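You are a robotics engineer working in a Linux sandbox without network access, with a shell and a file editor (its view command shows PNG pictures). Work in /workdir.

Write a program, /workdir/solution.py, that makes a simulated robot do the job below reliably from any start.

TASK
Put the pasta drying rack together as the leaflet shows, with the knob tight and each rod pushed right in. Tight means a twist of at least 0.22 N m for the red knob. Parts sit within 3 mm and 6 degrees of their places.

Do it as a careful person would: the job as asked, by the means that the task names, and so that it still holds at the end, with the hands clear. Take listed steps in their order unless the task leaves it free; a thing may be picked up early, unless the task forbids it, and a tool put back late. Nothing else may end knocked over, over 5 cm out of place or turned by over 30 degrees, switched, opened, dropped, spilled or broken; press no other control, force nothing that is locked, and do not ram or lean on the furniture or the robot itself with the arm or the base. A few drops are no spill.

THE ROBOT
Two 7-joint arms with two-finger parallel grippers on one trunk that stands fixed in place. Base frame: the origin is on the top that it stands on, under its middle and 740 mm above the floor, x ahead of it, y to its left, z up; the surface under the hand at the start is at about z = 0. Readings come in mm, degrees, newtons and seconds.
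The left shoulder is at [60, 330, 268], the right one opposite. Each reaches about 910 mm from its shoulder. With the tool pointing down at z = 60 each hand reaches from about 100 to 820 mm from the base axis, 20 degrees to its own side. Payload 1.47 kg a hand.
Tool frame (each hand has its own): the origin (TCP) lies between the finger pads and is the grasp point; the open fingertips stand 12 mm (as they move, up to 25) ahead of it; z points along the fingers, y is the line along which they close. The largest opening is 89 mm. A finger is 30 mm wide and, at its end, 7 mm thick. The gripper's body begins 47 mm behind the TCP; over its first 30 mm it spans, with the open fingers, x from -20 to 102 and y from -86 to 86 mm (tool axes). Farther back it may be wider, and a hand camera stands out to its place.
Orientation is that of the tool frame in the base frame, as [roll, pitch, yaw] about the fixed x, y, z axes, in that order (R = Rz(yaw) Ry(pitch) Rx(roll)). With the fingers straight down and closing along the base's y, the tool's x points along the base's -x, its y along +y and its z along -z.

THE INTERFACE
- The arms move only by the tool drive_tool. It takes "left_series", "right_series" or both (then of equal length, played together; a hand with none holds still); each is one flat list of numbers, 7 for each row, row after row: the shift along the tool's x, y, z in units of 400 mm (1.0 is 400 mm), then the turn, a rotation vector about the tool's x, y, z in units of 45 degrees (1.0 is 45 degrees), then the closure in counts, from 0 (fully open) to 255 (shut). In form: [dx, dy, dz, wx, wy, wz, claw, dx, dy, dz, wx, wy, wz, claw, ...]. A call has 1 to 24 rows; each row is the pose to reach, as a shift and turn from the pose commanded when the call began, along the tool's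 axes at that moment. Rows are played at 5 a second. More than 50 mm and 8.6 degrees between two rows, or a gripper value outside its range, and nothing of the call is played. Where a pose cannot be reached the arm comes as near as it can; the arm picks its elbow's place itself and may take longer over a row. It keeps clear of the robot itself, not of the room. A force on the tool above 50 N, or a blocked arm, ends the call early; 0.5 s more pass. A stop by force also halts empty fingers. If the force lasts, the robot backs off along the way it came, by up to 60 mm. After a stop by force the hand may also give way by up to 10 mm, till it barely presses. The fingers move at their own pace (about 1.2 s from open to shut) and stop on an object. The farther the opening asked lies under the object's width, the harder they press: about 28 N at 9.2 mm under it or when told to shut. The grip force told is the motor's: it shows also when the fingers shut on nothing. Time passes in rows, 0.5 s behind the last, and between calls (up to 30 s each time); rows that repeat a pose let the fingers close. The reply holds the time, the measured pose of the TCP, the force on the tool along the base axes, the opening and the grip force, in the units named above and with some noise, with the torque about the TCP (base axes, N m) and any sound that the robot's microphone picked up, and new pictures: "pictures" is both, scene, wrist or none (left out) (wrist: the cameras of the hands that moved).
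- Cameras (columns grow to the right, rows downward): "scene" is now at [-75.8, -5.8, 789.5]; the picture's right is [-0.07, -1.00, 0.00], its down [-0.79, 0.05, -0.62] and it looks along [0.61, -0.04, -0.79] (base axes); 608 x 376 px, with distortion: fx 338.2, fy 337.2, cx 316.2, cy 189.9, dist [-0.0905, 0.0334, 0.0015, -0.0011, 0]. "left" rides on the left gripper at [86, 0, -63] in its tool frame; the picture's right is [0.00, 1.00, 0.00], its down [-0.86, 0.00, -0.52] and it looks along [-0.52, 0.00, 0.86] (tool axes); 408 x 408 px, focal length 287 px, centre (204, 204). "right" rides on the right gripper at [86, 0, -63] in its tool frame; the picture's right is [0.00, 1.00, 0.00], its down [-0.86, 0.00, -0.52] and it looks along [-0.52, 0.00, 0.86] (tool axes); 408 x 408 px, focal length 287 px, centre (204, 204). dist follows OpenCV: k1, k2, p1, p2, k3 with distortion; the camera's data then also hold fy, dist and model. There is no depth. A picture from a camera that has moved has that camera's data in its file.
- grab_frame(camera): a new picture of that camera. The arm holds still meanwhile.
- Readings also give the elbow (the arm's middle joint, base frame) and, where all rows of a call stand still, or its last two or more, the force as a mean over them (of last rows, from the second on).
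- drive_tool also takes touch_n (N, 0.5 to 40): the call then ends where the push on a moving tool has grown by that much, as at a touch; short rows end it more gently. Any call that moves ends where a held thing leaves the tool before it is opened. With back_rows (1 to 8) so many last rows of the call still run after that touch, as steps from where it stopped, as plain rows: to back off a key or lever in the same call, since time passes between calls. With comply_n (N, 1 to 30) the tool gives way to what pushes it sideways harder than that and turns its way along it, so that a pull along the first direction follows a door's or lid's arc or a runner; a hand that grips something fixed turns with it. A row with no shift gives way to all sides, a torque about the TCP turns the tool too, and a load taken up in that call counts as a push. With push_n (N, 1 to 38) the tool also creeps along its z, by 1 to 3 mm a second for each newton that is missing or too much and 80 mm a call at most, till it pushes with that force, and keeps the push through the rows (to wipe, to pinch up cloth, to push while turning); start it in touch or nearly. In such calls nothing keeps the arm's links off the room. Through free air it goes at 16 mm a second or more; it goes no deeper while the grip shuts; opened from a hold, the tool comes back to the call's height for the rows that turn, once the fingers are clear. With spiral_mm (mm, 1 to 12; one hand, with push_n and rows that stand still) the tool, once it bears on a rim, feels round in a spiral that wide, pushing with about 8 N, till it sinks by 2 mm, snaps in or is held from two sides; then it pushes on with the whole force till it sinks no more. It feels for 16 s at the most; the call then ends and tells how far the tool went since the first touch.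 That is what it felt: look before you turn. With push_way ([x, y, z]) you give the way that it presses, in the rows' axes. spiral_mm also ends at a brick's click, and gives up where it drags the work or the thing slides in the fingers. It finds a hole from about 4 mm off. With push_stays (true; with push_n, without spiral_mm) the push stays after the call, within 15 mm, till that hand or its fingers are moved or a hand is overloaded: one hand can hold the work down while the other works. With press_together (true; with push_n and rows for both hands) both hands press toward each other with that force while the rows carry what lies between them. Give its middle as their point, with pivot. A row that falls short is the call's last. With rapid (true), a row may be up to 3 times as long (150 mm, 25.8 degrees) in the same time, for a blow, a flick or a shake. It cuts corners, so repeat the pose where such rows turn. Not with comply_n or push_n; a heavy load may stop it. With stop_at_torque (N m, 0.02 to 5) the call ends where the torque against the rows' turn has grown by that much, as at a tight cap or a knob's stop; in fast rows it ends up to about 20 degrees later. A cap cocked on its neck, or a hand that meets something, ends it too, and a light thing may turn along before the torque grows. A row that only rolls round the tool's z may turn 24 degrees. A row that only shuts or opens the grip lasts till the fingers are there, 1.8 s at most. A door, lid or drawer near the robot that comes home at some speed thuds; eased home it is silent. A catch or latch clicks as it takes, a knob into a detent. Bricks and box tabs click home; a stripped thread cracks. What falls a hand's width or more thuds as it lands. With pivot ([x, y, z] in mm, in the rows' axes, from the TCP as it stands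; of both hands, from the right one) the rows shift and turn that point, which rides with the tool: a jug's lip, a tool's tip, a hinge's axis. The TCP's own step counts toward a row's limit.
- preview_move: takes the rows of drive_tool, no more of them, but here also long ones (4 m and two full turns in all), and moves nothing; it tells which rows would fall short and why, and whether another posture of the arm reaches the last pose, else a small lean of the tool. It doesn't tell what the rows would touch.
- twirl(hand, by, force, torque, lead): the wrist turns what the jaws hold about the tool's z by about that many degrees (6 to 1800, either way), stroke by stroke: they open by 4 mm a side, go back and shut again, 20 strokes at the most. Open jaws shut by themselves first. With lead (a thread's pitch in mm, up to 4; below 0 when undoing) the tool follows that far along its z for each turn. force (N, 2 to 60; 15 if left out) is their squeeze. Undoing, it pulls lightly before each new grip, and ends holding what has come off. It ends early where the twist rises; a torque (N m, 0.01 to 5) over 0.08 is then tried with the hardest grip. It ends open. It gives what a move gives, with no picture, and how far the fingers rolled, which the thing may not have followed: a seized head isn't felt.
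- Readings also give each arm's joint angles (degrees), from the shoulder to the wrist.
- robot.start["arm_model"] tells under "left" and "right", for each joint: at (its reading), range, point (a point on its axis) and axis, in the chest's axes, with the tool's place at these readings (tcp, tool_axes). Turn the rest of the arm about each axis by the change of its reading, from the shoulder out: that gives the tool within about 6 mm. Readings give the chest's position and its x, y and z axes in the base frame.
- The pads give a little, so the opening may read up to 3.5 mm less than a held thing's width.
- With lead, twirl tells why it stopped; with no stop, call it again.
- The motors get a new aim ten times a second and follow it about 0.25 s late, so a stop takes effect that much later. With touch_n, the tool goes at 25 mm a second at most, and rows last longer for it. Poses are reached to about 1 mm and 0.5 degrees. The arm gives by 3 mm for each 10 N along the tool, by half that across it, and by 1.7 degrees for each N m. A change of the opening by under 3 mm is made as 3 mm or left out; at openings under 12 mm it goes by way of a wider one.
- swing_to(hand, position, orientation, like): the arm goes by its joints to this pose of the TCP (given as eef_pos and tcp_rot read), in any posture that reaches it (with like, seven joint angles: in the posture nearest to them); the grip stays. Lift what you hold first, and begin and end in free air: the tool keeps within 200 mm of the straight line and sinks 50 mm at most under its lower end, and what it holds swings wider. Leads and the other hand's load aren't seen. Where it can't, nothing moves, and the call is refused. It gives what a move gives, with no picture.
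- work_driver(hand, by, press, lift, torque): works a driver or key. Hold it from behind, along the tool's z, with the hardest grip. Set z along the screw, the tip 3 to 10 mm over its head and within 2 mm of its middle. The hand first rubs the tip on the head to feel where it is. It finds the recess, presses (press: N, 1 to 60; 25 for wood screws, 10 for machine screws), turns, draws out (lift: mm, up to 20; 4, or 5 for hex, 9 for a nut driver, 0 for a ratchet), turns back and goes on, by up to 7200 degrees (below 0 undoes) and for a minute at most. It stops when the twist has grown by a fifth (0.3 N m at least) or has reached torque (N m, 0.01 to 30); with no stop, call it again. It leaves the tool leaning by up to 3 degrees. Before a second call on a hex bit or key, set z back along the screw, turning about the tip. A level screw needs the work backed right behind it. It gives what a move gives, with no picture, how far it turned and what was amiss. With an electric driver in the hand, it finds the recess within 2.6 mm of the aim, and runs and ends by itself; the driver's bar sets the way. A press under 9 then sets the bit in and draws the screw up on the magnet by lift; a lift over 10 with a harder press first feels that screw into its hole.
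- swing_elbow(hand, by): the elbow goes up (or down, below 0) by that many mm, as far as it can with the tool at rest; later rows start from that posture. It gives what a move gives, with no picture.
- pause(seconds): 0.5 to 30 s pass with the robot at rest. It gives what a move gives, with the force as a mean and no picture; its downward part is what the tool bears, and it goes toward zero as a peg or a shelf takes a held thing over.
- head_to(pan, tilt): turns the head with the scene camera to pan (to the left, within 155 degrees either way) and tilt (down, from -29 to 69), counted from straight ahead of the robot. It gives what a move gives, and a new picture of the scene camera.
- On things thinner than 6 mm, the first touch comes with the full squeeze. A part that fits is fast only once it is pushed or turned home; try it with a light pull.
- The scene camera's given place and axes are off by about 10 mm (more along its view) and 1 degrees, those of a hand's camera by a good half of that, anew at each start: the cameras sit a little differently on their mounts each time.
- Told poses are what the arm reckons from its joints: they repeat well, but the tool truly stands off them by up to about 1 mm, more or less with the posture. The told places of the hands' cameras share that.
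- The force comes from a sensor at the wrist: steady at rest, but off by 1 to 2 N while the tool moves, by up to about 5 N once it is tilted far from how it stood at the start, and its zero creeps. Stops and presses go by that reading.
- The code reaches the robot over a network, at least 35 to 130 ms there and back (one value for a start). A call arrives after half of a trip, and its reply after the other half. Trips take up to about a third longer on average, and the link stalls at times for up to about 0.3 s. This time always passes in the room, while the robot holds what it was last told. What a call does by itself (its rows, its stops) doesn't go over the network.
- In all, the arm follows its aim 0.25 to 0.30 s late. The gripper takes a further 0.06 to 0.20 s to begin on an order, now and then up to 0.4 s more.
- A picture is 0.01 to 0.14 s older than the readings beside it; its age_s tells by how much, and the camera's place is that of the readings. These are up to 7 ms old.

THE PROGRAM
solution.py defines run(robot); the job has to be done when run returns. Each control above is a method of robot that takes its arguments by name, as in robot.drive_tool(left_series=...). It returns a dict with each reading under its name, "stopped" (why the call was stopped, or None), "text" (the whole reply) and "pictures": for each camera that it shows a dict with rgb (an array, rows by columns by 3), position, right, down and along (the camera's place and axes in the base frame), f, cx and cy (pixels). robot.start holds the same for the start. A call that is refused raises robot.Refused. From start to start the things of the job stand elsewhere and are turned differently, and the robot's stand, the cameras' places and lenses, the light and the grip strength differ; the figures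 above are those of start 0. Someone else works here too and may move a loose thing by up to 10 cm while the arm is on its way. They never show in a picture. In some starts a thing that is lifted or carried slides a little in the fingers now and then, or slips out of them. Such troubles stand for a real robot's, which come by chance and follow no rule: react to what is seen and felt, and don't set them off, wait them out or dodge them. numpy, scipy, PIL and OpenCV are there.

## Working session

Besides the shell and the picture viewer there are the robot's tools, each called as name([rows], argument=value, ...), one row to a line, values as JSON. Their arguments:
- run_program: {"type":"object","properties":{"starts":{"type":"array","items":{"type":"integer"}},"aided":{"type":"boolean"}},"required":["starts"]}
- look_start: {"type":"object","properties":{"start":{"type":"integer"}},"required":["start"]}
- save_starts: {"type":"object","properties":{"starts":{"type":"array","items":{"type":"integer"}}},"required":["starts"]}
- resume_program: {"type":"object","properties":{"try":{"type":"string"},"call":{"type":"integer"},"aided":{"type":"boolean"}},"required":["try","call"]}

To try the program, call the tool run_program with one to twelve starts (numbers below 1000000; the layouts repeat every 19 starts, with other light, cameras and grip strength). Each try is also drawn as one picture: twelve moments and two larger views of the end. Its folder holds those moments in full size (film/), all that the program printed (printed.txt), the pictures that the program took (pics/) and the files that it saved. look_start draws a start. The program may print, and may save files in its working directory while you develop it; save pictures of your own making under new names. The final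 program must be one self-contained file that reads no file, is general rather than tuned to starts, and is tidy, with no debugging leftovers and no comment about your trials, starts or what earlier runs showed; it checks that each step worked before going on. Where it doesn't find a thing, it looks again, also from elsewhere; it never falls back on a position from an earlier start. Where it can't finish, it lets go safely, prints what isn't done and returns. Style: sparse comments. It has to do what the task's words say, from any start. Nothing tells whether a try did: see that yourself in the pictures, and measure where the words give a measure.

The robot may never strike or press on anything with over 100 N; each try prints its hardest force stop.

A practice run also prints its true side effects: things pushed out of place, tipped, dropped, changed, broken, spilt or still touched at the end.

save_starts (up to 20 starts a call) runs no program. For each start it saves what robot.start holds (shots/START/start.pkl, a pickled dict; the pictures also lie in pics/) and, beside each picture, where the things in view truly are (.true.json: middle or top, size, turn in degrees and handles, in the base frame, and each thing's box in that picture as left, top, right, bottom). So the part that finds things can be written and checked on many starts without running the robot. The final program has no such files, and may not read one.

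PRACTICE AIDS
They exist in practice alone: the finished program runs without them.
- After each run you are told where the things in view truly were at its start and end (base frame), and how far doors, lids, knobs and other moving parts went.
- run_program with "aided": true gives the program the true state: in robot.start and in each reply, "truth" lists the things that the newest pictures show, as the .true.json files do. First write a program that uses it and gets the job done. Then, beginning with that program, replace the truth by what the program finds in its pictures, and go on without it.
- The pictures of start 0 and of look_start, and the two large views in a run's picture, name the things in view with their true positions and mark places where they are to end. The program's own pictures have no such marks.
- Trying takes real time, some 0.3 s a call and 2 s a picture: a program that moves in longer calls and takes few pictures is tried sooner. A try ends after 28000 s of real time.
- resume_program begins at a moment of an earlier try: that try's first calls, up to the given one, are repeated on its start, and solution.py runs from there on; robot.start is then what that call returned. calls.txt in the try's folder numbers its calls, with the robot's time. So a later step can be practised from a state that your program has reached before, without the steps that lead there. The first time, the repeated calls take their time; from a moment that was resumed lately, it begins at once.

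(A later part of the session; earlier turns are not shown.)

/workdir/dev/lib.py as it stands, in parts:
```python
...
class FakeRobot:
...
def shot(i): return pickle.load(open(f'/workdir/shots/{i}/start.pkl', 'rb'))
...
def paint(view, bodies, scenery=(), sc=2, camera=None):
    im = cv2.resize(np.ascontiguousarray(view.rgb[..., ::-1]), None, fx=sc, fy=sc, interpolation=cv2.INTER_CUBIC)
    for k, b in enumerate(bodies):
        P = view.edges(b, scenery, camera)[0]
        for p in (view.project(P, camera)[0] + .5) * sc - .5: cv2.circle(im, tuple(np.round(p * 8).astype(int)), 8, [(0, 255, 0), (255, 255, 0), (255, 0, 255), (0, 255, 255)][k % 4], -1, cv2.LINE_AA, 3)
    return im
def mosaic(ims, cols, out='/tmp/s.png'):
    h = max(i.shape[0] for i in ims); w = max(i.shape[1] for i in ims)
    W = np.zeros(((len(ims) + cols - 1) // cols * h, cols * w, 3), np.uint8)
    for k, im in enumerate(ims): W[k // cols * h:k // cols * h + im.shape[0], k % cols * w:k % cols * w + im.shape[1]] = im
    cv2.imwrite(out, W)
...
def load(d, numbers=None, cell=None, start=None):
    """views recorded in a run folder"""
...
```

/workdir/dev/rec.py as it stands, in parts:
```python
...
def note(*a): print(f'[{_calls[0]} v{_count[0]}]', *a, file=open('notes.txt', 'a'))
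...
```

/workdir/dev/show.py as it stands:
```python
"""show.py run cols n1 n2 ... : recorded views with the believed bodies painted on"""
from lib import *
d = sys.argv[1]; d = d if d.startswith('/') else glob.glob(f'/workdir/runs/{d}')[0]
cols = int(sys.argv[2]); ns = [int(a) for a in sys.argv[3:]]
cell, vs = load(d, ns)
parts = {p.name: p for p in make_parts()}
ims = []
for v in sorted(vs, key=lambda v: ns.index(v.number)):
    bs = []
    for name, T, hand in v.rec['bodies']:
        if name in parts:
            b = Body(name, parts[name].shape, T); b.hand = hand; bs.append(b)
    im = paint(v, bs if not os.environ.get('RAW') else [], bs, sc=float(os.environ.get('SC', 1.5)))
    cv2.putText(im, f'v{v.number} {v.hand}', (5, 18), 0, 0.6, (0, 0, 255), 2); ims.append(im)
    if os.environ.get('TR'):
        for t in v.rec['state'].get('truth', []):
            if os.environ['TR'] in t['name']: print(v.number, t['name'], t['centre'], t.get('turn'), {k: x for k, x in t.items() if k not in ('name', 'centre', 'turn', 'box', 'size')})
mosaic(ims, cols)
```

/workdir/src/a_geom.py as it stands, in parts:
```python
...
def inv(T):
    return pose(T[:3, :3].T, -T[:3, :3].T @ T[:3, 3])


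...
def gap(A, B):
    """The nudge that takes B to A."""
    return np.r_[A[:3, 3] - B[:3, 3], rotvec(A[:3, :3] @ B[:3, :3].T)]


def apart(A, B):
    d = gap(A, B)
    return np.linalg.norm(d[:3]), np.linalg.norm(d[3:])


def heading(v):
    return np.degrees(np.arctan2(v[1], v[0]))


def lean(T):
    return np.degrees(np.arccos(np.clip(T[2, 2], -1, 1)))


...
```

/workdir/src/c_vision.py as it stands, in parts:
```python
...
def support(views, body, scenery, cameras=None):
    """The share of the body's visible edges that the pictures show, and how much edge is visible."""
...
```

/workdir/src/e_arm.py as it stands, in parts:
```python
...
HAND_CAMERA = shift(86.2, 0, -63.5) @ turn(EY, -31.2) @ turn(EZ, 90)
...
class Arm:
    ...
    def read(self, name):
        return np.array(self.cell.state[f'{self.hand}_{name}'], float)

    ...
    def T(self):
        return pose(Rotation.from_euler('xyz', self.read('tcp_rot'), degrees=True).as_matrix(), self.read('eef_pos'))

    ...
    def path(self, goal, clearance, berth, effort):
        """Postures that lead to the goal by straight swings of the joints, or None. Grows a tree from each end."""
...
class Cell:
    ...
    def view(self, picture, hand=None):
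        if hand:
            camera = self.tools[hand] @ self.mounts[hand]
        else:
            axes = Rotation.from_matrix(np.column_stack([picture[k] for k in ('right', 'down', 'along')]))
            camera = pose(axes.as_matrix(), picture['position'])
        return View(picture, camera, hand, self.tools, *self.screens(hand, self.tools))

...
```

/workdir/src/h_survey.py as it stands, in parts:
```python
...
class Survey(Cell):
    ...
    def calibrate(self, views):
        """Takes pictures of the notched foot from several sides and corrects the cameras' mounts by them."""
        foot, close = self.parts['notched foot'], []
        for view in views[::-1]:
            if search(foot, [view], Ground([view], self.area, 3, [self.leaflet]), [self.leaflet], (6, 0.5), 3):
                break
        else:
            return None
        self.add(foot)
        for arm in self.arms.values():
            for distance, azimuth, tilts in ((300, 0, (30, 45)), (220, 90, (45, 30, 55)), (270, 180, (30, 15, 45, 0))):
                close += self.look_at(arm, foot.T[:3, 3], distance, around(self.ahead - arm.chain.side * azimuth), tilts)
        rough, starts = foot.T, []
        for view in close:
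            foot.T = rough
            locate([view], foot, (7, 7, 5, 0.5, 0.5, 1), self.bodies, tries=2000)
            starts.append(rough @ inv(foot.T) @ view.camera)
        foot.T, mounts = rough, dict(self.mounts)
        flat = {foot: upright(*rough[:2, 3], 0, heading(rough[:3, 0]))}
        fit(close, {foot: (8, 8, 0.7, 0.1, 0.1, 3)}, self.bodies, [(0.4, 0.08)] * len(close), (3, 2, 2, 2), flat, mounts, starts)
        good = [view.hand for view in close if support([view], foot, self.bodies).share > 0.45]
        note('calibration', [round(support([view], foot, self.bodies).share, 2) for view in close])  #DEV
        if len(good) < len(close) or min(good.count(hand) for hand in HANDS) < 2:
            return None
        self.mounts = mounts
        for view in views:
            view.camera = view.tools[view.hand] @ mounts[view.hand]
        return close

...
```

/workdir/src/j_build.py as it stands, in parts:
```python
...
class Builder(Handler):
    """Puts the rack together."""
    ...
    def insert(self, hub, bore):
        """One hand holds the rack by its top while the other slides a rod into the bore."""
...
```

View /tmp/s.png

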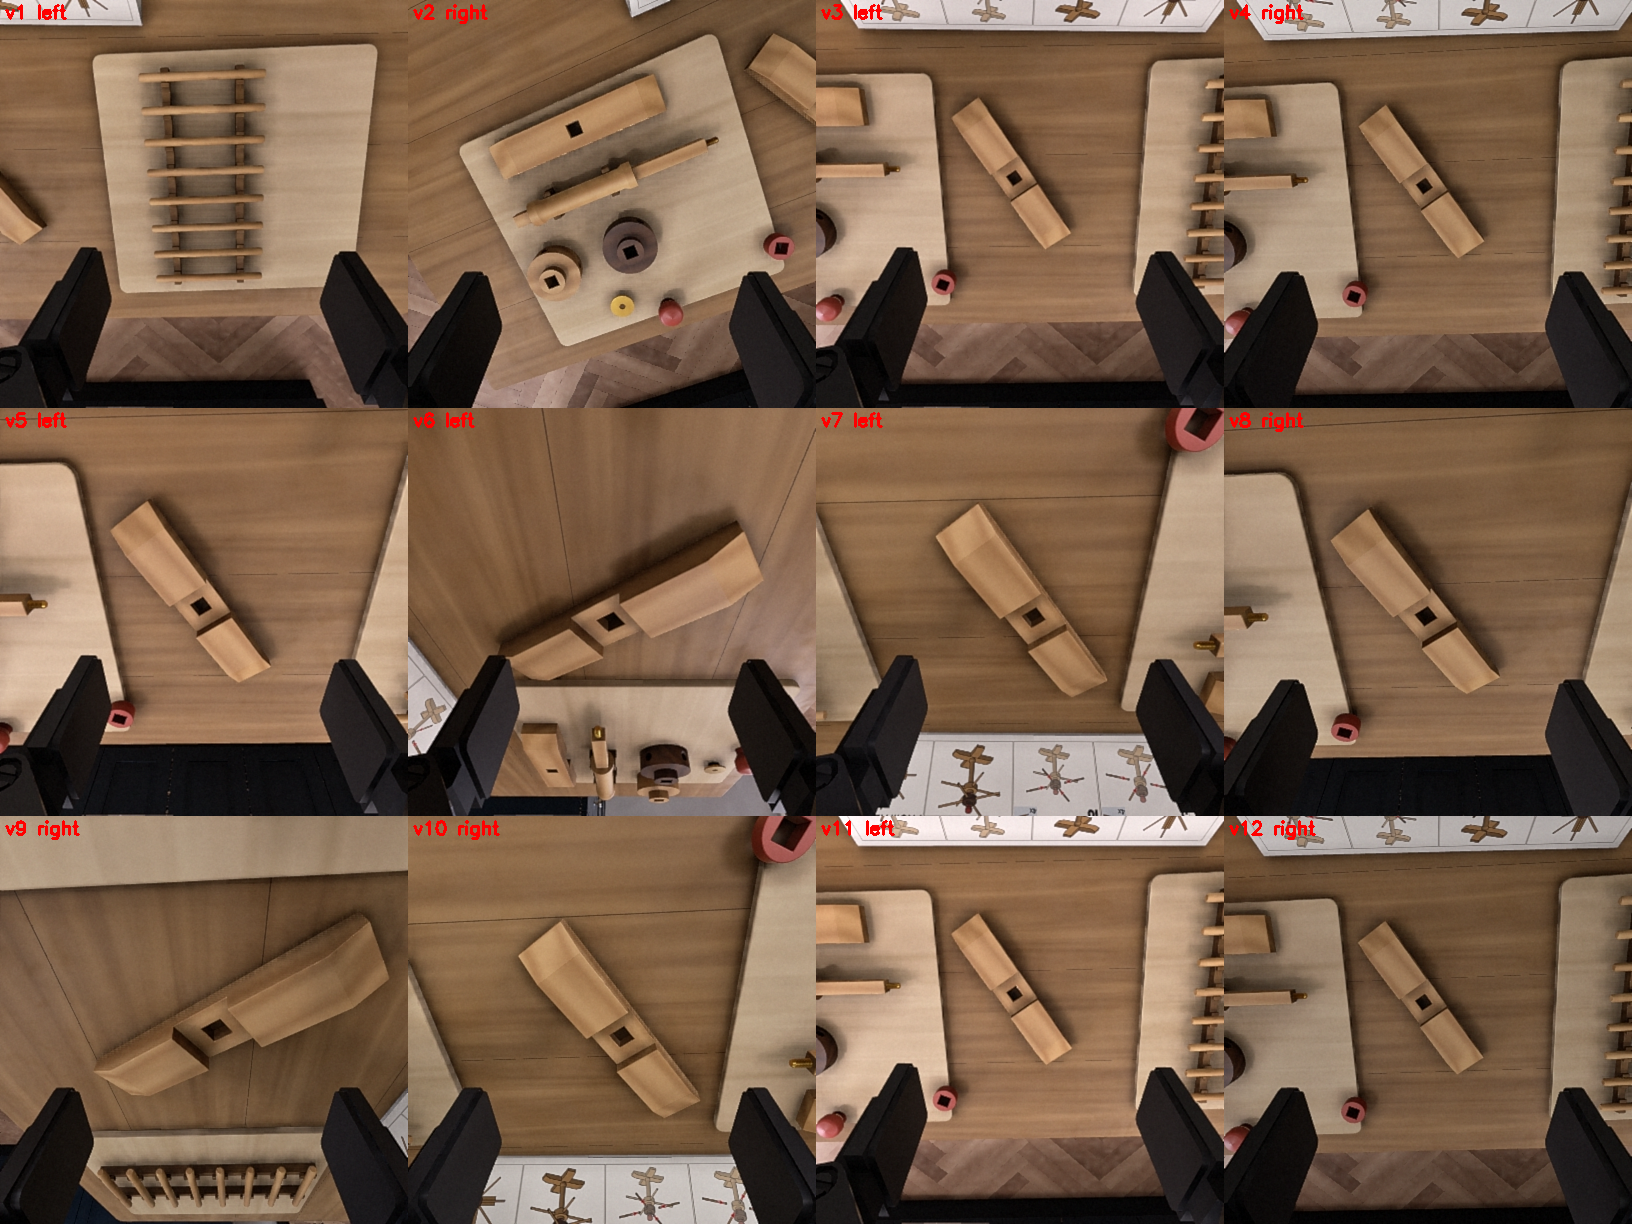

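```bash
cd /workdir/dev; grep -h "calibration" ../runs/04[378]_start*/notes.txt | sed 's/np.float64//g; s/[()]//g' | awk '{$1="";$2="";$3=""; print}' | head -70 | paste - - | cut -c1-100; cat > t_cal2.py <<'EOF'
from lib import *
import lib
def setup(run, first=5):
    d = f'/workdir/runs/{run}'; cell, vs = load(d, range(1, first + 6))
    job = Builder(FakeRobot(shot(int(run.split('start')[1]) % 19)))
    Ts = {n: T for n, T, h in vs[-1].rec['bodies']}; job.leaflet.T = Ts['leaflet']; job.bodies = [job.leaflet]
    todo = list(vs[first - 1:]); job.look_at = lambda *a: [todo.pop(0)]
    return job, vs[:first - 1], vs[first - 1:]
if __name__ == '__main__':
  for run in sys.argv[1:]:
    job, views, close = setup(run); lib.note = lambda *a: print(run, *a)
    keep = lib.fit; last = {}
    def fit_(views, doubts, *a, **k):
        r = keep(views, doubts, *a, **k)
        if len(a) > 4: last['m'] = a[4]
        return r
    lib.fit = fit_; job.calibrate(views); lib.fit = keep
    foot = job.parts['notched foot']
    print('foot', foot.T[:3, 3], lean(foot.T), heading(foot.T[:3, 0]), {h: gap(m, HAND_CAMERA) for h, m in last['m'].items()})
    mosaic([paint(v, [foot], job.bodies, sc=1.5) for v in close], 3)
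EOF
OMP_NUM_THREADS=1 python3 t_cal2.py 048_start82 | sed 's/np.float64//g'
```

```text
   [0.76, 0.74, 0.74, 0.74, 0.77, 0.78]	   [0.45, 0.66, 0.5, 0.57, 0.77, 0.35]
   [0.58, 0.53, 0.49, 0.57, 0.74, 0.45]	   [0.65, 0.77, 0.61, 0.53, 0.71, 0.67]
   [0.73, 0.78, 0.71, 0.63, 0.58, 0.7]	   [0.71, 0.73, 0.79, 0.71, 0.75, 0.63]
   [0.71, 0.67, 0.67, 0.78, 0.71, 0.74]	   [0.77, 0.84, 0.73, 0.7, 0.65, 0.63]
   [0.7, 0.71, 0.7, 0.74, 0.81, 0.77]	   [0.71, 0.59, 0.73, 0.71, 0.78, 0.7]
   [0.87, 0.85, 0.78, 0.8, 0.76, 0.75]	   [0.74, 0.74, 0.78, 0.83, 0.8, 0.83]
   [0.76, 0.83, 0.78, 0.69, 0.76, 0.75]	   [0.72, 0.77, 0.76, 0.75, 0.73, 0.71]
   [0.81, 0.88, 0.77, 0.85, 0.8, 0.79]	   [0.73, 0.81, 0.73, 0.82, 0.78, 0.78]
   [0.81, 0.81, 0.86, 0.82, 0.82, 0.87]	   [0.69, 0.8, 0.64, 0.7, 0.75, 0.78]
   [0.86, 0.76, 0.79, 0.82, 0.68, 0.77]	   [0.76, 0.74, 0.77, 0.79, 0.82, 0.86]
   [0.6, 0.78, 0.65, 0.68, 0.81, 0.68]	   [0.78, 0.85, 0.83, 0.79, 0.81, 0.85]
   [0.79, 0.8, 0.81, 0.72, 0.75, 0.76]	   [0.72, 0.75, 0.74, 0.8, 0.7, 0.81]
   [0.62, 0.72, 0.7, 0.58, 0.68, 0.67]	   [0.76, 0.78, 0.75, 0.64, 0.69, 0.73]
   [0.8, 0.8, 0.83, 0.76, 0.84, 0.8]	   [0.78, 0.8, 0.82, 0.84, 0.82, 0.82]
   [0.45, 0.77, 0.49, 0.35, 0.52, 0.49]	   [0.49, 0.68, 0.46, 0.39, 0.6, 0.45]
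   [0.46, 0.67, 0.46, 0.37, 0.63, 0.41]	   [0.43, 0.68, 0.5, 0.4, 0.51, 0.48]
   [0.51, 0.64, 0.58, 0.44, 0.54, 0.49]	   [0.49, 0.73, 0.47, 0.43, 0.68, 0.39]
   [0.68, 0.79, 0.48, 0.42, 0.82, 0.5]	   [0.51, 0.84, 0.61, 0.37, 0.67, 0.55]
   [0.43, 0.75, 0.57, 0.34, 0.6, 0.51]	   [0.49, 0.69, 0.54, 0.35, 0.59, 0.49]
   [0.46, 0.71, 0.65, 0.36, 0.53, 0.58]	   [0.47, 0.78, 0.58, 0.54, 0.62, 0.54]
   [0.78, 0.8, 0.82, 0.82, 0.84, 0.85]	   [0.75, 0.82, 0.78, 0.74, 0.77, 0.75]
   [0.82, 0.82, 0.85, 0.78, 0.75, 0.86]	
048_start82 calibration [(0.45), (0.77), (0.49), (0.35), (0.52), (0.49)]
foot [481.1   16.67   0.39] 0.06692677422623082 34.22661858181077 {'left': array([ -0.31,  -7.66, -10.89,   0.35,  -0.  ,  -1.41]), 'right': array([-1.32, -0.08, -0.9 ,  0.69,  1.21,  0.19])}
```

View /tmp/s.png

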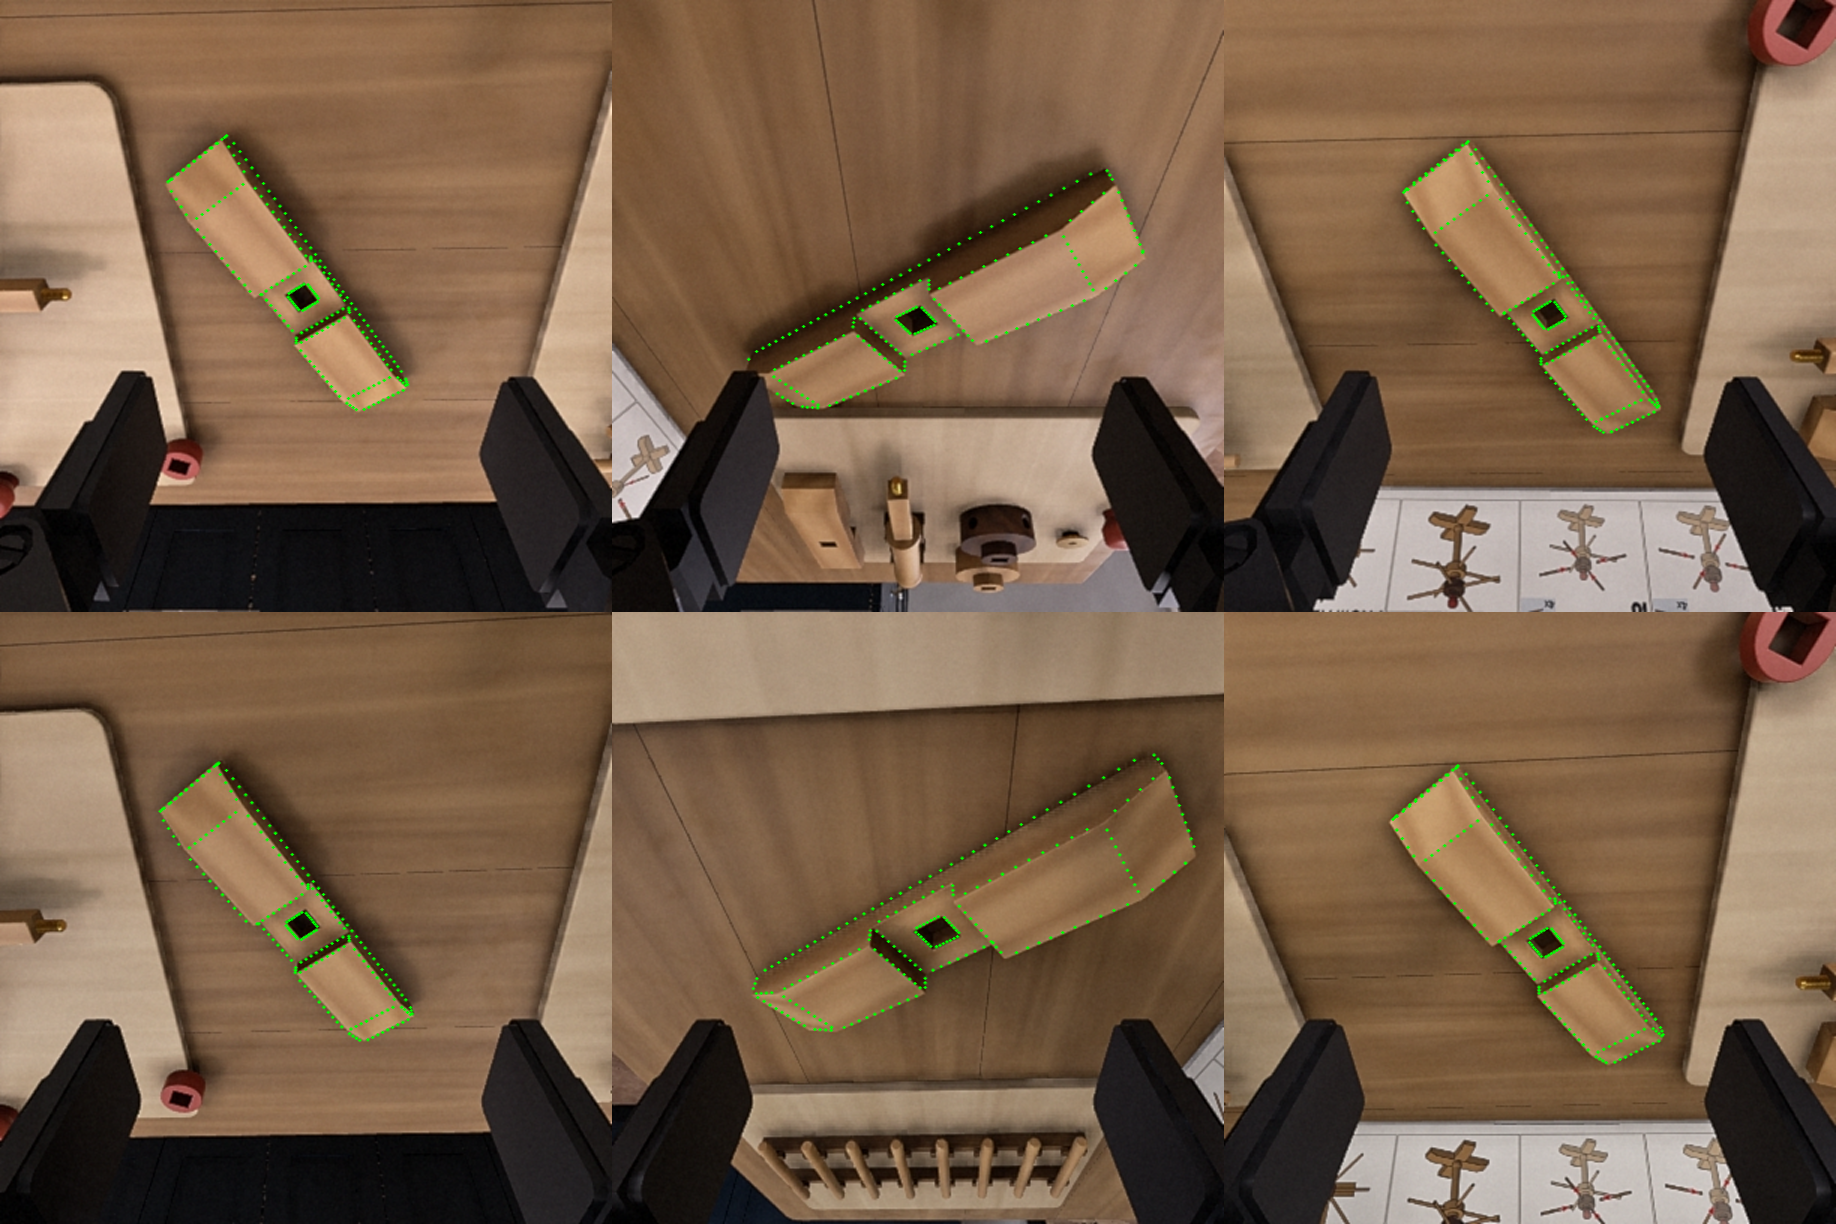

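```bash
cd /workdir/dev; grep -l "calibration \[np.float64(0.45), np.float64(0.66)" ../runs/04[378]_start*/notes.txt; cat > t_cal3.py <<'EOF'
from t_cal2 import *
for run in sys.argv[1:]:
    job, views, close = setup(run); lib.note = lambda *a: None
    keep = lib.fit; last = {}
    def fit_(views, doubts, *a, **k):
        if len(a) > 4 and os.environ.get('R'): a = a[:2] + (eval(os.environ['R']),) + a[3:]
        r = keep(views, doubts, *a, **k)
        if len(a) > 4: last['m'] = a[4]; last['s'] = a[5]
        return r
    lib.fit = fit_; job.calibrate(views); lib.fit = keep
    foot = job.parts['notched foot']
    print(run, 'foot', foot.T[:3, 3], {h: gap(m, HAND_CAMERA) for h, m in last['m'].items()}, 'f', [v.f for v in close][::3] if hasattr(close[0], 'f') else '')
    for v, c in zip(close, last['s']):
        spot = inv(v.camera) @ foot.T
        print('  ', v.hand, f'{support([v], foot, job.bodies).share:.2f} {support([v], foot, job.bodies, [c]).share:.2f}', gap(c, v.camera), 'at foot', (c @ spot - foot.T)[:3, 3])
EOF
OMP_NUM_THREADS=1 python3 t_cal3.py 048_start82 048_start81 | sed 's/np.float64//g'; R="(3,2,2,2,2,2,2,2)" OMP_NUM_THREADS=1 python3 t_cal3.py 048_start82 | sed 's/np.float64//g'
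```

```text
../runs/043_start58/notes.txt
048_start82 foot [481.1   16.67   0.39] {'left': array([ -0.31,  -7.66, -10.89,   0.35,  -0.  ,  -1.41]), 'right': array([-1.32, -0.08, -0.9 ,  0.69,  1.21,  0.19])} f 
   left 0.45 0.84 [-0.15  0.62  0.03  0.11  0.01  0.  ] at foot [-0.2   1.16 -0.01]
   left 0.77 0.86 [-0.14  0.24 -0.05  0.02  0.03  0.  ] at foot [-0.22  0.3  -0.11]
   left 0.49 0.83 [-0.4   0.5  -0.02  0.09  0.03 -0.01] at foot [-0.53  0.89  0.05]
   right 0.35 0.88 [ 0.52 -0.47  0.18 -0.08 -0.1  -0.03] at foot [ 0.96 -0.91  0.44]
   right 0.52 0.82 [ 0.05 -0.35 -0.15 -0.08 -0.01 -0.01] at foot [ 0.11 -0.56 -0.35]
   right 0.49 0.87 [ 0.13 -0.52 -0.11 -0.09 -0.03  0.04] at foot [ 0.26 -0.98 -0.18]
048_start81 foot [562.34  12.49  -0.11] {'left': array([-5.21, -2.55, -1.55, -0.27, -0.34,  0.03]), 'right': array([ 2.34, -1.51, -6.97,  0.12,  0.58,  0.29])} f 
   left 0.78 0.83 [ 0.15 -0.02  0.13 -0.   -0.03 -0.01] at foot [ 0.29 -0.07  0.21]
   left 0.80 0.82 [-0.11 -0.07 -0.15  0.01  0.01 -0.01] at foot [-0.16 -0.05 -0.17]
   left 0.82 0.85 [ 0.17 -0.12  0.04 -0.02 -0.02  0.02] at foot [ 0.26 -0.23 -0.  ]
   right 0.84 0.85 [-0.06  0.06 -0.02  0.01  0.01  0.01] at foot [-0.13  0.12 -0.05]
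   right 0.82 0.82 [-0.09  0.01 -0.02  0.    0.02  0.  ] at foot [-0.14  0.02 -0.01]
   right 0.82 0.86 [-0.06  0.15  0.06  0.02  0.01 -0.01] at foot [-0.09  0.28  0.07]
048_start82 foot [481.1   16.67   0.39] {'left': array([ -0.32,  -7.66, -10.9 ,   0.35,  -0.  ,  -1.41]), 'right': array([-1.32, -0.08, -0.9 ,  0.69,  1.21,  0.19])} f 
   left 0.45 0.84 [-0.15  0.62  0.03  0.11  0.01  0.  ] at foot [-0.2   1.16 -0.01]
   left 0.77 0.86 [-0.14  0.24 -0.05  0.02  0.03  0.  ] at foot [-0.22  0.3  -0.11]
   left 0.49 0.83 [-0.4   0.5  -0.02  0.09  0.03 -0.01] at foot [-0.53  0.89  0.05]
   right 0.35 0.88 [ 0.52 -0.47  0.18 -0.08 -0.1  -0.03] at foot [ 0.96 -0.91  0.44]
   right 0.52 0.82 [ 0.05 -0.35 -0.15 -0.08 -0.01 -0.01] at foot [ 0.11 -0.56 -0.35]
   right 0.49 0.87 [ 0.13 -0.52 -0.11 -0.09 -0.03  0.04] at foot [ 0.26 -0.98 -0.18]
```

```bash
cd /workdir; python3 - <<'EOF'
p='src/h_survey.py'; s=open(p).read()
old=s[s.index("        good = [view.hand for view in close"):s.index("        if len(good) < len(close)")]
new='''        good = [view.hand for view, camera in zip(close, starts)
                if support([view], foot, self.bodies, [camera]).share > self.enough and apart(camera @ inv(view.camera) @ foot.T, foot.T)[0] < 2.2]
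        note('calibration', np.array([(support([v], foot, self.bodies, [c]).share, apart(c @ inv(v.camera) @ foot.T, foot.T)[0]) for v, c in zip(close, starts)]).T.ravel())  #DEV
'''
open(p,'w').write(s.replace(old,new))
EOF
cd dev; cat > /tmp/c.py <<'EOF'
import sys; sys.path.insert(0, '/workdir/dev')
from t_cal2 import *
for run in sys.argv[1:]:
    job, views, close = setup(run); lib.note = lambda *a: print(run, *a, end=' '); print(bool(job.calibrate(views)), flush=True)
EOF
(OMP_NUM_THREADS=1 python3 /tmp/c.py 043_start58 048_start82 048_start68 048_start76 048_start77 048_start78 047_start66 047_start67 043_start59 043_start60 > /tmp/a.txt 2>&1 & OMP_NUM_THREADS=1 python3 /tmp/c.py 048_start79 048_start80 048_start83 048_start84 048_start85 047_start69 047_start71 047_start72 047_start74 047_start89 > /tmp/b.txt 2>&1; wait); cat /tmp/a.txt /tmp/b.txt; grep -n "fitting the knob" -A22 ../runs/048_start82/notes.txt | cut -c1-190; grep -c dab ../runs/048_start*/notes.txt
```

```text
043_start58 calibration [0.86 0.83 0.89 0.87 0.82 0.88 1.22 0.5  1.21 1.2  0.4  1.26] True
048_start82 calibration [0.84 0.86 0.83 0.88 0.82 0.87 1.18 0.39 1.04 1.39 0.67 1.03] True
048_start68 calibration [0.83 0.88 0.86 0.84 0.84 0.89 0.44 0.2  0.32 0.39 0.21 0.34] True
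048_start76 calibration [0.8  0.8  0.82 0.74 0.76 0.77 0.26 0.06 0.19 0.18 0.13 0.08] True
048_start77 calibration [0.8  0.76 0.77 0.86 0.75 0.84 0.49 0.11 0.37 0.39 0.36 0.3 ] True
048_start78 calibration [0.78 0.74 0.78 0.87 0.76 0.84 0.71 0.26 0.46 0.91 0.4  0.62] True
047_start66 calibration [0.77 0.77 0.79 0.84 0.82 0.84 0.38 0.22 0.18 0.29 0.28 0.2 ] True
047_start67 calibration [0.84 0.86 0.85 0.84 0.77 0.87 0.53 0.2  0.42 0.67 0.22 0.54] True
043_start59 calibration [0.85 0.8  0.85 0.84 0.75 0.84 0.69 0.18 0.7  0.97 0.27 0.67] True
043_start60 calibration [0.77 0.82 0.82 0.67 0.72 0.76 0.41 0.32 0.47 0.36 0.56 0.53] True
048_start79 calibration [0.81 0.8  0.84 0.66 0.74 0.76 0.35 0.18 0.37 0.29 0.27 0.26] True
048_start80 calibration [0.84 0.83 0.85 0.87 0.87 0.88 0.34 0.29 0.17 0.51 0.27 0.4 ] True
048_start83 calibration [0.8  0.81 0.85 0.83 0.86 0.85 0.24 0.06 0.24 0.22 0.17 0.15] True
048_start84 calibration [0.82 0.83 0.88 0.8  0.78 0.83 0.45 0.14 0.47 0.44 0.11 0.39] True
048_start85 calibration [0.83 0.83 0.87 0.84 0.82 0.86 0.16 0.11 0.17 0.37 0.33 0.06] True
047_start69 calibration [0.87 0.89 0.79 0.87 0.8  0.79 0.33 0.12 0.19 0.28 0.17 0.2 ] True
047_start71 calibration [0.77 0.81 0.77 0.85 0.78 0.81 0.39 0.06 0.34 0.36 0.02 0.34] True
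047_start72 calibration [0.86 0.82 0.89 0.86 0.84 0.9  0.3  0.19 0.24 0.31 0.23 0.19] True
047_start74 calibration [0.88 0.84 0.88 0.83 0.77 0.83 0.12 0.34 0.48 0.2  0.44 0.36] True
047_start89 calibration [0.76 0.8  0.73 0.84 0.82 0.83 0.71 0.24 0.47 0.71 0.22 0.58] True
126:[511 v186] == 8 fitting the knob t=1017 real=1282 cpu=194 rss=282
127-[516 v187] take knob: right cost 3.0 w34 tilt 0 seen 0.65 [-0.63  0.85  0.17  0.28 -0.19 -0.24]
128-[519 v188]  between the fingers 0.65 [-0.19  0.47  0.33 -0.2   0.21  0.25]
129-[522 v189]  width 33.6 in hand 0.59 0.56 [ 0.12  0.06 -0.24 -0.42 -0.32 -0.16]
130-[523 v189]  carried to [ 484.5 -126.2  101.2]
131-[528 v189]  watch (180, 220, 85, 0) blur 0.20
132-[530 v191]  width 33.6 in hand 0.51 0.46 [-0.07 -0.04 -0.09 -0.11 -0.11 -0.09]
133-[530 v191]  wide [0.53 0.47 0.46 0.45 0.43 0.4 ] [-0.07 -0.04 -0.09 -0.11 -0.11 -0.09]
134-[530 v191]    0.73/0.75/525: notc 0.79 arch 0.80 post 0.60 pale 0.74 dark 0.80 coll 0.48 wash 0.68 knob 0.59 [-0.    0.12  0.09  0.11 -0.04 -0.16] [-0.28  0.17  0.17 -0.47  0.18  0.09]
135-[533 v193]  width 33.6 in hand 0.47 0.46 [-1.67  0.63  1.04 -1.08 -1.49 -0.18]
136-[533 v193]  wide [0.51 0.45 0.44 0.39 0.37 0.36] [-1.67  0.63  1.04 -1.08 -1.49 -0.18]
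137-[533 v193]    0.72/0.75/533: notc 0.79 arch 0.79 post 0.60 pale 0.75 dark 0.79 coll 0.59 wash 0.64 knob 0.61 [ 0.15 -0.13 -0.01 -0.04 -0.04  0.04] [ 1.55 -0.44 -0.83  0.31  1.28 -0.22]
138-[540 v193]  down True [-0.07  1.06  8.03 -0.18 -0.2   0.19] [ 1.  -0.7  0.6]
139-[544 v195]    0.72/0.73/464: notc 0.77 arch 0.79 post 0.55 pale 0.73 dark 0.77 coll 0.51 wash 0.58 knob 0.60 [-1.21 -0.14 -0.04  0.08 -0.06 -0.32] [-0.23 -0.69 -0.77  1.99 -1.25 -2.9 ]
140-[544 v195]  off [  -0.36   -1.09    7.29   -1.06   -2.52 -122.57]
141-[544 v195] == 9 tightening the knob t=1075 real=1370 cpu=212 rss=282
142-[550 v196]  team [ 0. -0. -1.] aide [-0.58 -0.81 -0.09] 56
143-[551 v197]    0.56/0.73/479: notc 0.78 arch 0.74 post 0.82 pale 0.74 dark 0.71 coll 0.34 wash 0.33 knob 0.74 [ 1.15 -1.9  -0.3  -1.64  1.63  0.58]
144-[554 v197]  hold None 71.6 [1.  0.8 0.6]
145-[556 v199]    0.70/0.70/300: notc 0.47 arch 0.58 post 0.81 pale 0.77 dark 0.67 coll 0.00 wash 0.43 knob 0.71 [-1.42  0.02  0.51  0.17  0.18  0.93]
146-[561 v199]  twirl  900.0 -2.5 50.4 [ 1.1 -1.  -0.3]
147-[562 v199]  twirl  900.0 -5.4 50.4 [ 0.7 -0.8 -0.1]
148-[563 v199]    ! twirl stopped: the twist at the wrist rose to the torque asked for
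../runs/048_start68/notes.txt:0
../runs/048_start76/notes.txt:2
../runs/048_start77/notes.txt:0
../runs/048_start78/notes.txt:1
../runs/048_start79/notes.txt:0
../runs/048_start80/notes.txt:1
../runs/048_start81/notes.txt:0
../runs/048_start82/notes.txt:1
../runs/048_start83/notes.txt:2
../runs/048_start84/notes.txt:0
../runs/048_start85/notes.txt:0
```

```bash
cd /workdir; sed -i 's/@ foot.T, foot.T)\[0\] < 2.2\]/@ foot.T, foot.T)[0] < 2 + self.dither]/' src/h_survey.py; grep -n "^\[60[0-9] \|^\[6[123][0-9] " runs/048_start68/notes.txt | cut -c1-220 | head -30; echo; grep -n "^\[5[345][0-9] " runs/048_start80/notes.txt | cut -c1-220 | head -24;  cd dev; SC=1.3 OMP_NUM_THREADS=1 python3 show.py 048_start68 3 190 191 192 193 194 195
```

```text
266:[601 v189]  sits [ 2.57 -1.48 -0.58  1.06  2.3  -0.  ]
267:[601 v189] == 18 putting in rod 8 t=1356 real=2654 cpu=337 rss=278
268:[606 v190] take rod 8: left cost 3.3 w10 tilt 0 seen 0.89 [-0.83 -0.47  0.07 -0.16  0.04  0.41]
269:[609 v191]  between the fingers 0.86 [-0.05  0.07  0.07  0.07  0.   -0.01]
270:[612 v192]  width 9.6 in hand 0.76 0.70 [-0.09  0.23 -0.03 -0.24 -0.08  0.17]
271:[613 v192]  carried to [367.2 351.   98.3]
272:[613 v192] REFUSED swing_to it found no way there; nothing moved
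273:[616 v192] REFUSED swing_to it found no way there; nothing moved
274:[625 v192]  watch (250, 120, 12, 180) blur 0.25
275:[627 v194]  width 9.6 in hand 0.73 0.67 [-0.34  0.1   1.52 -0.06  0.17 -0.1 ]
276:[627 v194]    0.17/0.28/314: notc 0.23 arch 0.13 post 0.67 pale 0.46 dark 0.21 coll 0.12 wash 0.33 knob 0.35 rod  0.71 [ -2.18 -11.4   -0.47   0.81  -0.13   1.9 ] [-0.76  0.26  1.92 -0.18  0.23 -0.11]
277:[627 v194] MISHAP Failed('the rack is not where it was') | None | measure < insert < fit_rod < build
278:[627 v194] == 18 putting in rod 8 t=1408 real=2745 cpu=354 rss=278
279:[635 v196]    0.33/0.74/1065: notc 0.85 arch 0.79 post 0.80 pale 0.76 dark 0.85 coll 0.72 wash 0.83 knob 0.57 [-0.69 -5.59  0.44 -0.93  0.1  -7.33]

227:[532 v164] take rod 6: left cost 6.0 w10 tilt 0 seen 0.87 [-0.41  0.9   0.01  0.02 -0.01 -0.37]
228:[535 v165]  between the fingers 0.84 [ 0.29 -0.28 -0.01 -0.01  0.06  0.03]
229:[538 v166]  width 9.6 in hand 0.69 0.64 [-0.04  0.02 -0.23  0.   -0.08 -0.03]
230:[539 v166]  carried to [441.9 183.6  97.7]
231:[540 v166] REFUSED swing_to it found no way there; nothing moved
232:[546 v166] MISHAP Failed('the left arm finds no way') | None | follow < team_up < insert < fit_rod < build
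233:[546 v166] == 16 putting in rod 6 t=1153 real=2280 cpu=283 rss=252
234:[550 v168]    0.78/0.78/1047: notc 0.84 arch 0.81 post 0.75 pale 0.76 dark 0.85 coll 0.70 wash 0.73 knob 0.60 [-1.19  1.14 -0.55 -0.28 -0.15 -0.36]
235:[556 v168]  watch (180, 0, 30, 0) blur 0.20
236:[558 v170]  width 9.6 in hand 0.75 0.70 [ 0.13 -0.1  -0.05  0.06 -0.01  0.03]
237:[558 v170]    0.72/0.72/481: notc 0.83 arch 0.62 post 0.70 pale 0.67 dark 0.84 coll 0.00 wash 0.53 knob 0.52 rod  0.74 [ 0.18 -0.78  0.5   0.17 -0.13 -0.08] [ 0.04  0.07  0.03 -0.05  0.13  0.01]
```

View /tmp/s.png

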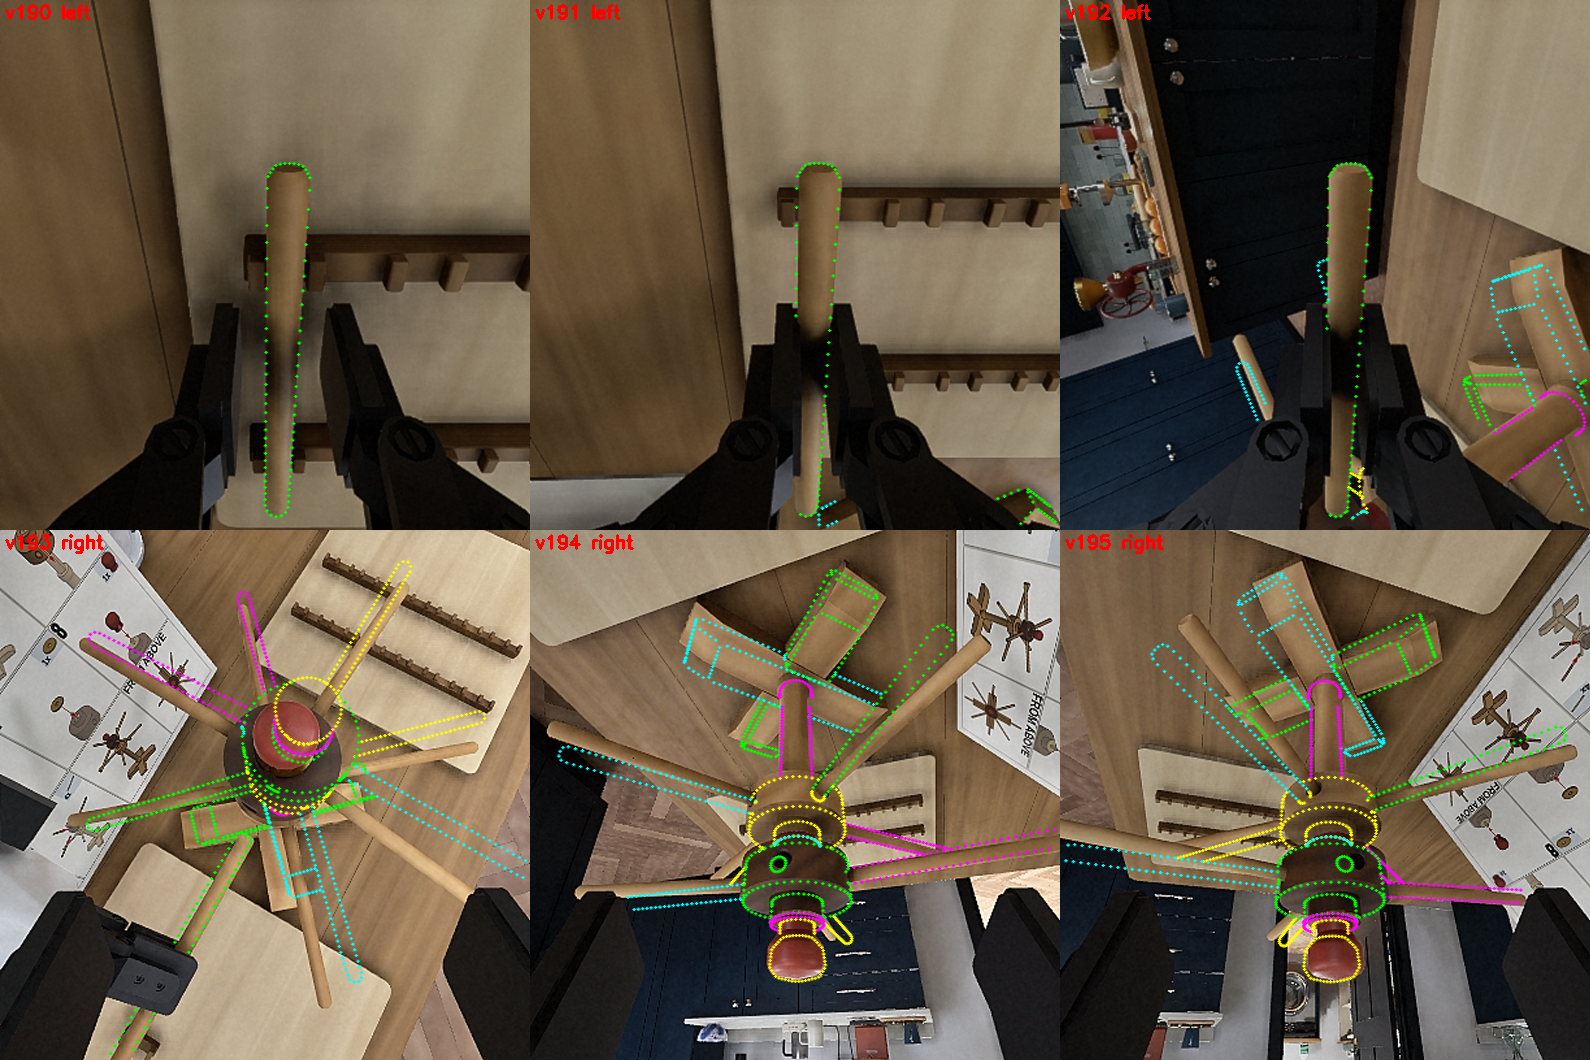

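```bash
cd /workdir/dev; cat lg.py | head -20; python3 lg.py 048_start68 596 626 | cut -c1-230; cat swivel2.py | head -40
```

```text
"""lg.py run a b : short log"""
import sys,re,glob
d=glob.glob(f'/workdir/runs/{sys.argv[1]}')[0]; a,b=int(sys.argv[2]),int(sys.argv[3])
txt=open(d+'/log.txt').read()
for m in re.finditer(r'^(\d+) (\w+) (\{.*?\}) v(\d+)\n(.*?)(?=^\d+ \w+ \{|\Z)',txt,re.S|re.M):
    n=int(m[1])
    if a<=n<=b:
        f=dict(re.findall(r'^([\w ,]+): (.*)$',m[5],re.M))
        c=lambda k:f.get(k,'').replace(' ','')
        print(n,m[2][:6],m[3][:28] if m[2]!='swing_to' else m[3][9:16],'t',f.get('t'),'L',c('left_eef_pos'),c('left_contact_force'),c('left_width'),'R',c('right_eef_pos'),c('right_contact_force'),c('right_width'),'|',f.get('stopped','')[:60],f.get('heard',''))
596 drive_ {} t 1348.3 L [470.0,239.8,241.8] [0.4,-0.1,-1.2] 23.6 R [480.7,123.6,272.3] [0.6,0.5,-1.9] 34.4 |  
597 drive_ {'touch_n': 8} t 1351.0 L [470.2,240.9,292.8] [0.5,0.0,-1.5] 23.6 R [480.7,123.6,272.3] [0.7,0.7,-1.9] 34.4 |  
598 grab_f {'camera': 'left'} t None L    R    |  
599 grab_f {'camera': 'right'} t None L    R    |  
600 drive_ {} t 1353.1 L [470.3,240.9,292.6] [0.4,-0.1,-1.4] 23.6 R [480.7,123.5,272.3] [0.7,0.3,-2.1] 48.4 |  
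601 drive_ {'touch_n': 8} t 1355.8 L [470.3,240.9,292.6] [0.3,0.1,-1.5] 23.6 R [505.3,98.0,307.9] [0.5,0.2,-2.1] 48.4 |  
602 drive_ {} t 1358.5 L [470.3,240.9,292.6] [0.5,0.0,-1.3] 26.4 R [505.2,98.1,308.0] [0.4,0.3,-2.0] 48.4 |  
603 swing_ 'left', t 1359.8 L [431.5,350.9,280.4] [0.3,0.1,-1.2] 26.4 R [505.2,98.0,308.0] [0.6,0.2,-2.0] 48.4 |  
604 swing_ 'left', t 1360.9 L [445.1,350.8,199.1] [0.3,0.2,-1.2] 26.4 R [505.2,97.9,308.0] [0.7,0.3,-1.9] 48.4 |  
605 swing_ 'left', t 1362.2 L [365.0,435.4,108.6] [0.5,-0.1,-1.2] 26.4 R [505.1,98.1,307.9] [0.6,0.2,-1.9] 48.4 |  
606 grab_f {'camera': 'left'} t None L    R    |  
607 drive_ {} t 1363.4 L [363.6,434.5,89.1] [0.4,-0.3,-1.1] 26.4 R [505.1,98.0,307.9] [0.5,0.1,-2.0] 48.4 |  
608 drive_ {'touch_n': 5} t 1366.1 L [364.0,434.6,43.4] [0.5,-0.1,-1.2] 26.4 R [505.1,98.0,307.8] [0.6,0.1,-2.1] 48.4 |  
609 grab_f {'camera': 'left'} t None L    R    |  
610 drive_ {} t 1368.0 L [364.1,434.6,43.5] [0.4,-0.2,-1.0] 9.6 R [505.1,98.0,307.8] [0.6,0.2,-2.0] 48.4 |  
611 drive_ {} t 1369.8 L [364.3,434.2,84.1] [0.5,0.2,-1.3] 9.6 R [505.2,98.0,307.8] [0.6,0.2,-2.0] 48.4 |  
612 grab_f {'camera': 'left'} t None L    R    |  
613 drive_ {} t 1371.9 L [367.2,351.0,98.3] [0.4,0.0,-1.4] 9.6 R [505.1,98.0,307.8] [0.7,0.2,-2.0] 48.4 |  
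614 drive_ {} t 1381.4 L [379.4,338.1,106.3] [0.4,0.1,-1.2] 9.6 R [505.2,98.0,307.8] [0.6,0.0,-1.9] 48.4 |  
615 drive_ {} t 1382.6 L [389.0,323.5,113.2] [0.6,0.4,-1.6] 9.6 R [505.2,97.9,307.8] [0.5,0.1,-2.1] 48.4 |  
616 swing_ 'left', t 1388.5 L [362.9,133.4,291.6] [0.5,0.0,-1.4] 9.6 R [505.1,98.0,307.8] [0.7,0.1,-1.9] 48.4 |  
617 drive_ {} t 1389.5 L [371.3,124.8,297.3] [0.4,0.2,-1.4] 9.6 R [505.1,98.1,307.8] [0.7,0.2,-1.9] 48.4 |  
618 drive_ {} t 1390.4 L [380.3,115.3,300.9] [0.5,0.1,-1.3] 9.6 R [505.0,98.2,307.8] [0.6,0.0,-1.9] 48.4 |  
619 drive_ {} t 1391.3 L [388.1,105.4,303.4] [0.4,0.2,-1.1] 9.6 R [505.1,98.1,307.8] [0.7,0.0,-1.8] 48.4 |  
620 drive_ {} t 1392.2 L [395.6,94.0,306.3] [0.5,0.6,-0.5] 9.6 R [505.1,98.0,307.8] [0.6,-0.1,-1.9] 48.4 |  
621 swing_ 'left', t 1396.4 L [397.3,26.1,475.8] [0.6,0.4,-1.1] 9.6 R [505.2,97.9,307.7] [0.7,-0.1,-1.8] 48.4 |  
622 swing_ 'left', t 1397.8 L [355.9,-102.9,343.4] [0.6,0.4,-1.1] 9.6 R [505.3,97.9,307.5] [0.7,0.2,-1.9] 48.4 |  
623 swing_ 'left', t 1399.7 L [457.2,-27.1,235.6] [0.5,0.4,-1.0] 9.6 R [505.2,98.3,307.5] [0.7,0.0,-1.9] 48.4 |  
624 drive_ {} t 1401.4 L [457.1,-27.3,235.9] [0.6,0.3,-1.0] 9.6 R [505.2,98.3,307.4] [0.6,0.3,-1.9] 88.4 |  
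625 swing_ 'right' t 1408.2 L [457.1,-27.3,235.9] [0.5,0.3,-0.9] 9.6 R [506.2,31.8,367.4] [0.6,0.3,-1.9] 88.4 |  
626 grab_f {'camera': 'left'} t None L    R    |  
"""lateral offset of each rod in hand (bottomed), after release, and at the end; against the tool's roll and the hub's yaw error"""
from lib import *
import re
rows=[]
def rec(d,n): return pickle.load(open(f'{d}/v{n:03d}.pkl','rb'))
def lat(d,ns,out,up):
    T=[t for n in ns for t in rec(d,n)['state'].get('truth',[])]
    h=[t for t in T if t['name']==('dark hub' if up else 'pale hub')]
    if not h: return np.nan,np.nan,np.nan
    h=h[-1]; want=np.array(h['centre'])+89.5*out-6*EZ
    c=[t for t in T if t['name']=='drying rod' and np.linalg.norm(t['centre']-want)<15]
    if not c: return np.nan,np.nan,h['yaw']
    v=np.subtract(c[-1]['centre'],h['centre'])
    return np.radians(wrap(heading(v)-h['yaw']-45*up,90))*89.5, v[2]+19, h['yaw']
for d in sorted(glob.glob('/workdir/runs/'+sys.argv[1])):
    N=len(glob.glob(d+'/v*.pkl'))
    for l in open(d+'/notes.txt'):
        m=re.match(r'\[\d+ v(\d+)\]  rod 0',l)
        if not m: continue
        n=int(m[1]); r=rec(d,n-4); s=r['state']; hand=r['hand']
        tool=pose(Rotation.from_euler('xyz',s[hand+'_tcp_rot'],degrees=True).as_matrix(),s[hand+'_eef_pos'])
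        rod=tool@[T for nm,T,h in r['bodies'] if h==hand][0]; up=rod[2,3]>200; out=unit(rod[:3,2]*[1,1,0]); side=np.cross(EZ,out)
        hub=[T for nm,T,h in r['bodies'] if nm==('dark hub' if up else 'pale hub')][0]
        a,za,yaw=lat(d,(n-4,n-3),out,up); b,zb,_=lat(d,(n-2,n-1),out,up); c,zc,_=lat(d,(N-2,N-1),out,up)
        rows.append((up,tool[:3,2]@side,np.radians(wrap(heading(hub[:3,0])-yaw,90))*89.5,a,b,c,za,zb,zc))
R=np.array(rows,float); R=R[~np.isnan(R).any(1)]
print(len(R),'cols: up, roll, yaw err(mm), held, released, end, z held, z rel, z end'); print('mean',R.mean(0)); print('std',R.std(0))
print(np.corrcoef(np.c_[R[:,1:6],R[:,4]-R[:,3],R[:,5]-R[:,4]].T))
print('release change rms',(R[:,4]-R[:,3]).std(),'later change rms',(R[:,5]-R[:,4]).std())
for lo,hi in ((-1,-.7),(-.7,-.3),(-.3,.3),(.3,.7),(.7,1)):
    k=(R[:,1]>=lo)&(R[:,1]<hi); print(lo,hi,k.sum(),'held',R[k,3].mean().round(2),'change',(R[k,4]-R[k,3]).mean().round(2),(R[k,4]-R[k,3]).std().round(2))
```

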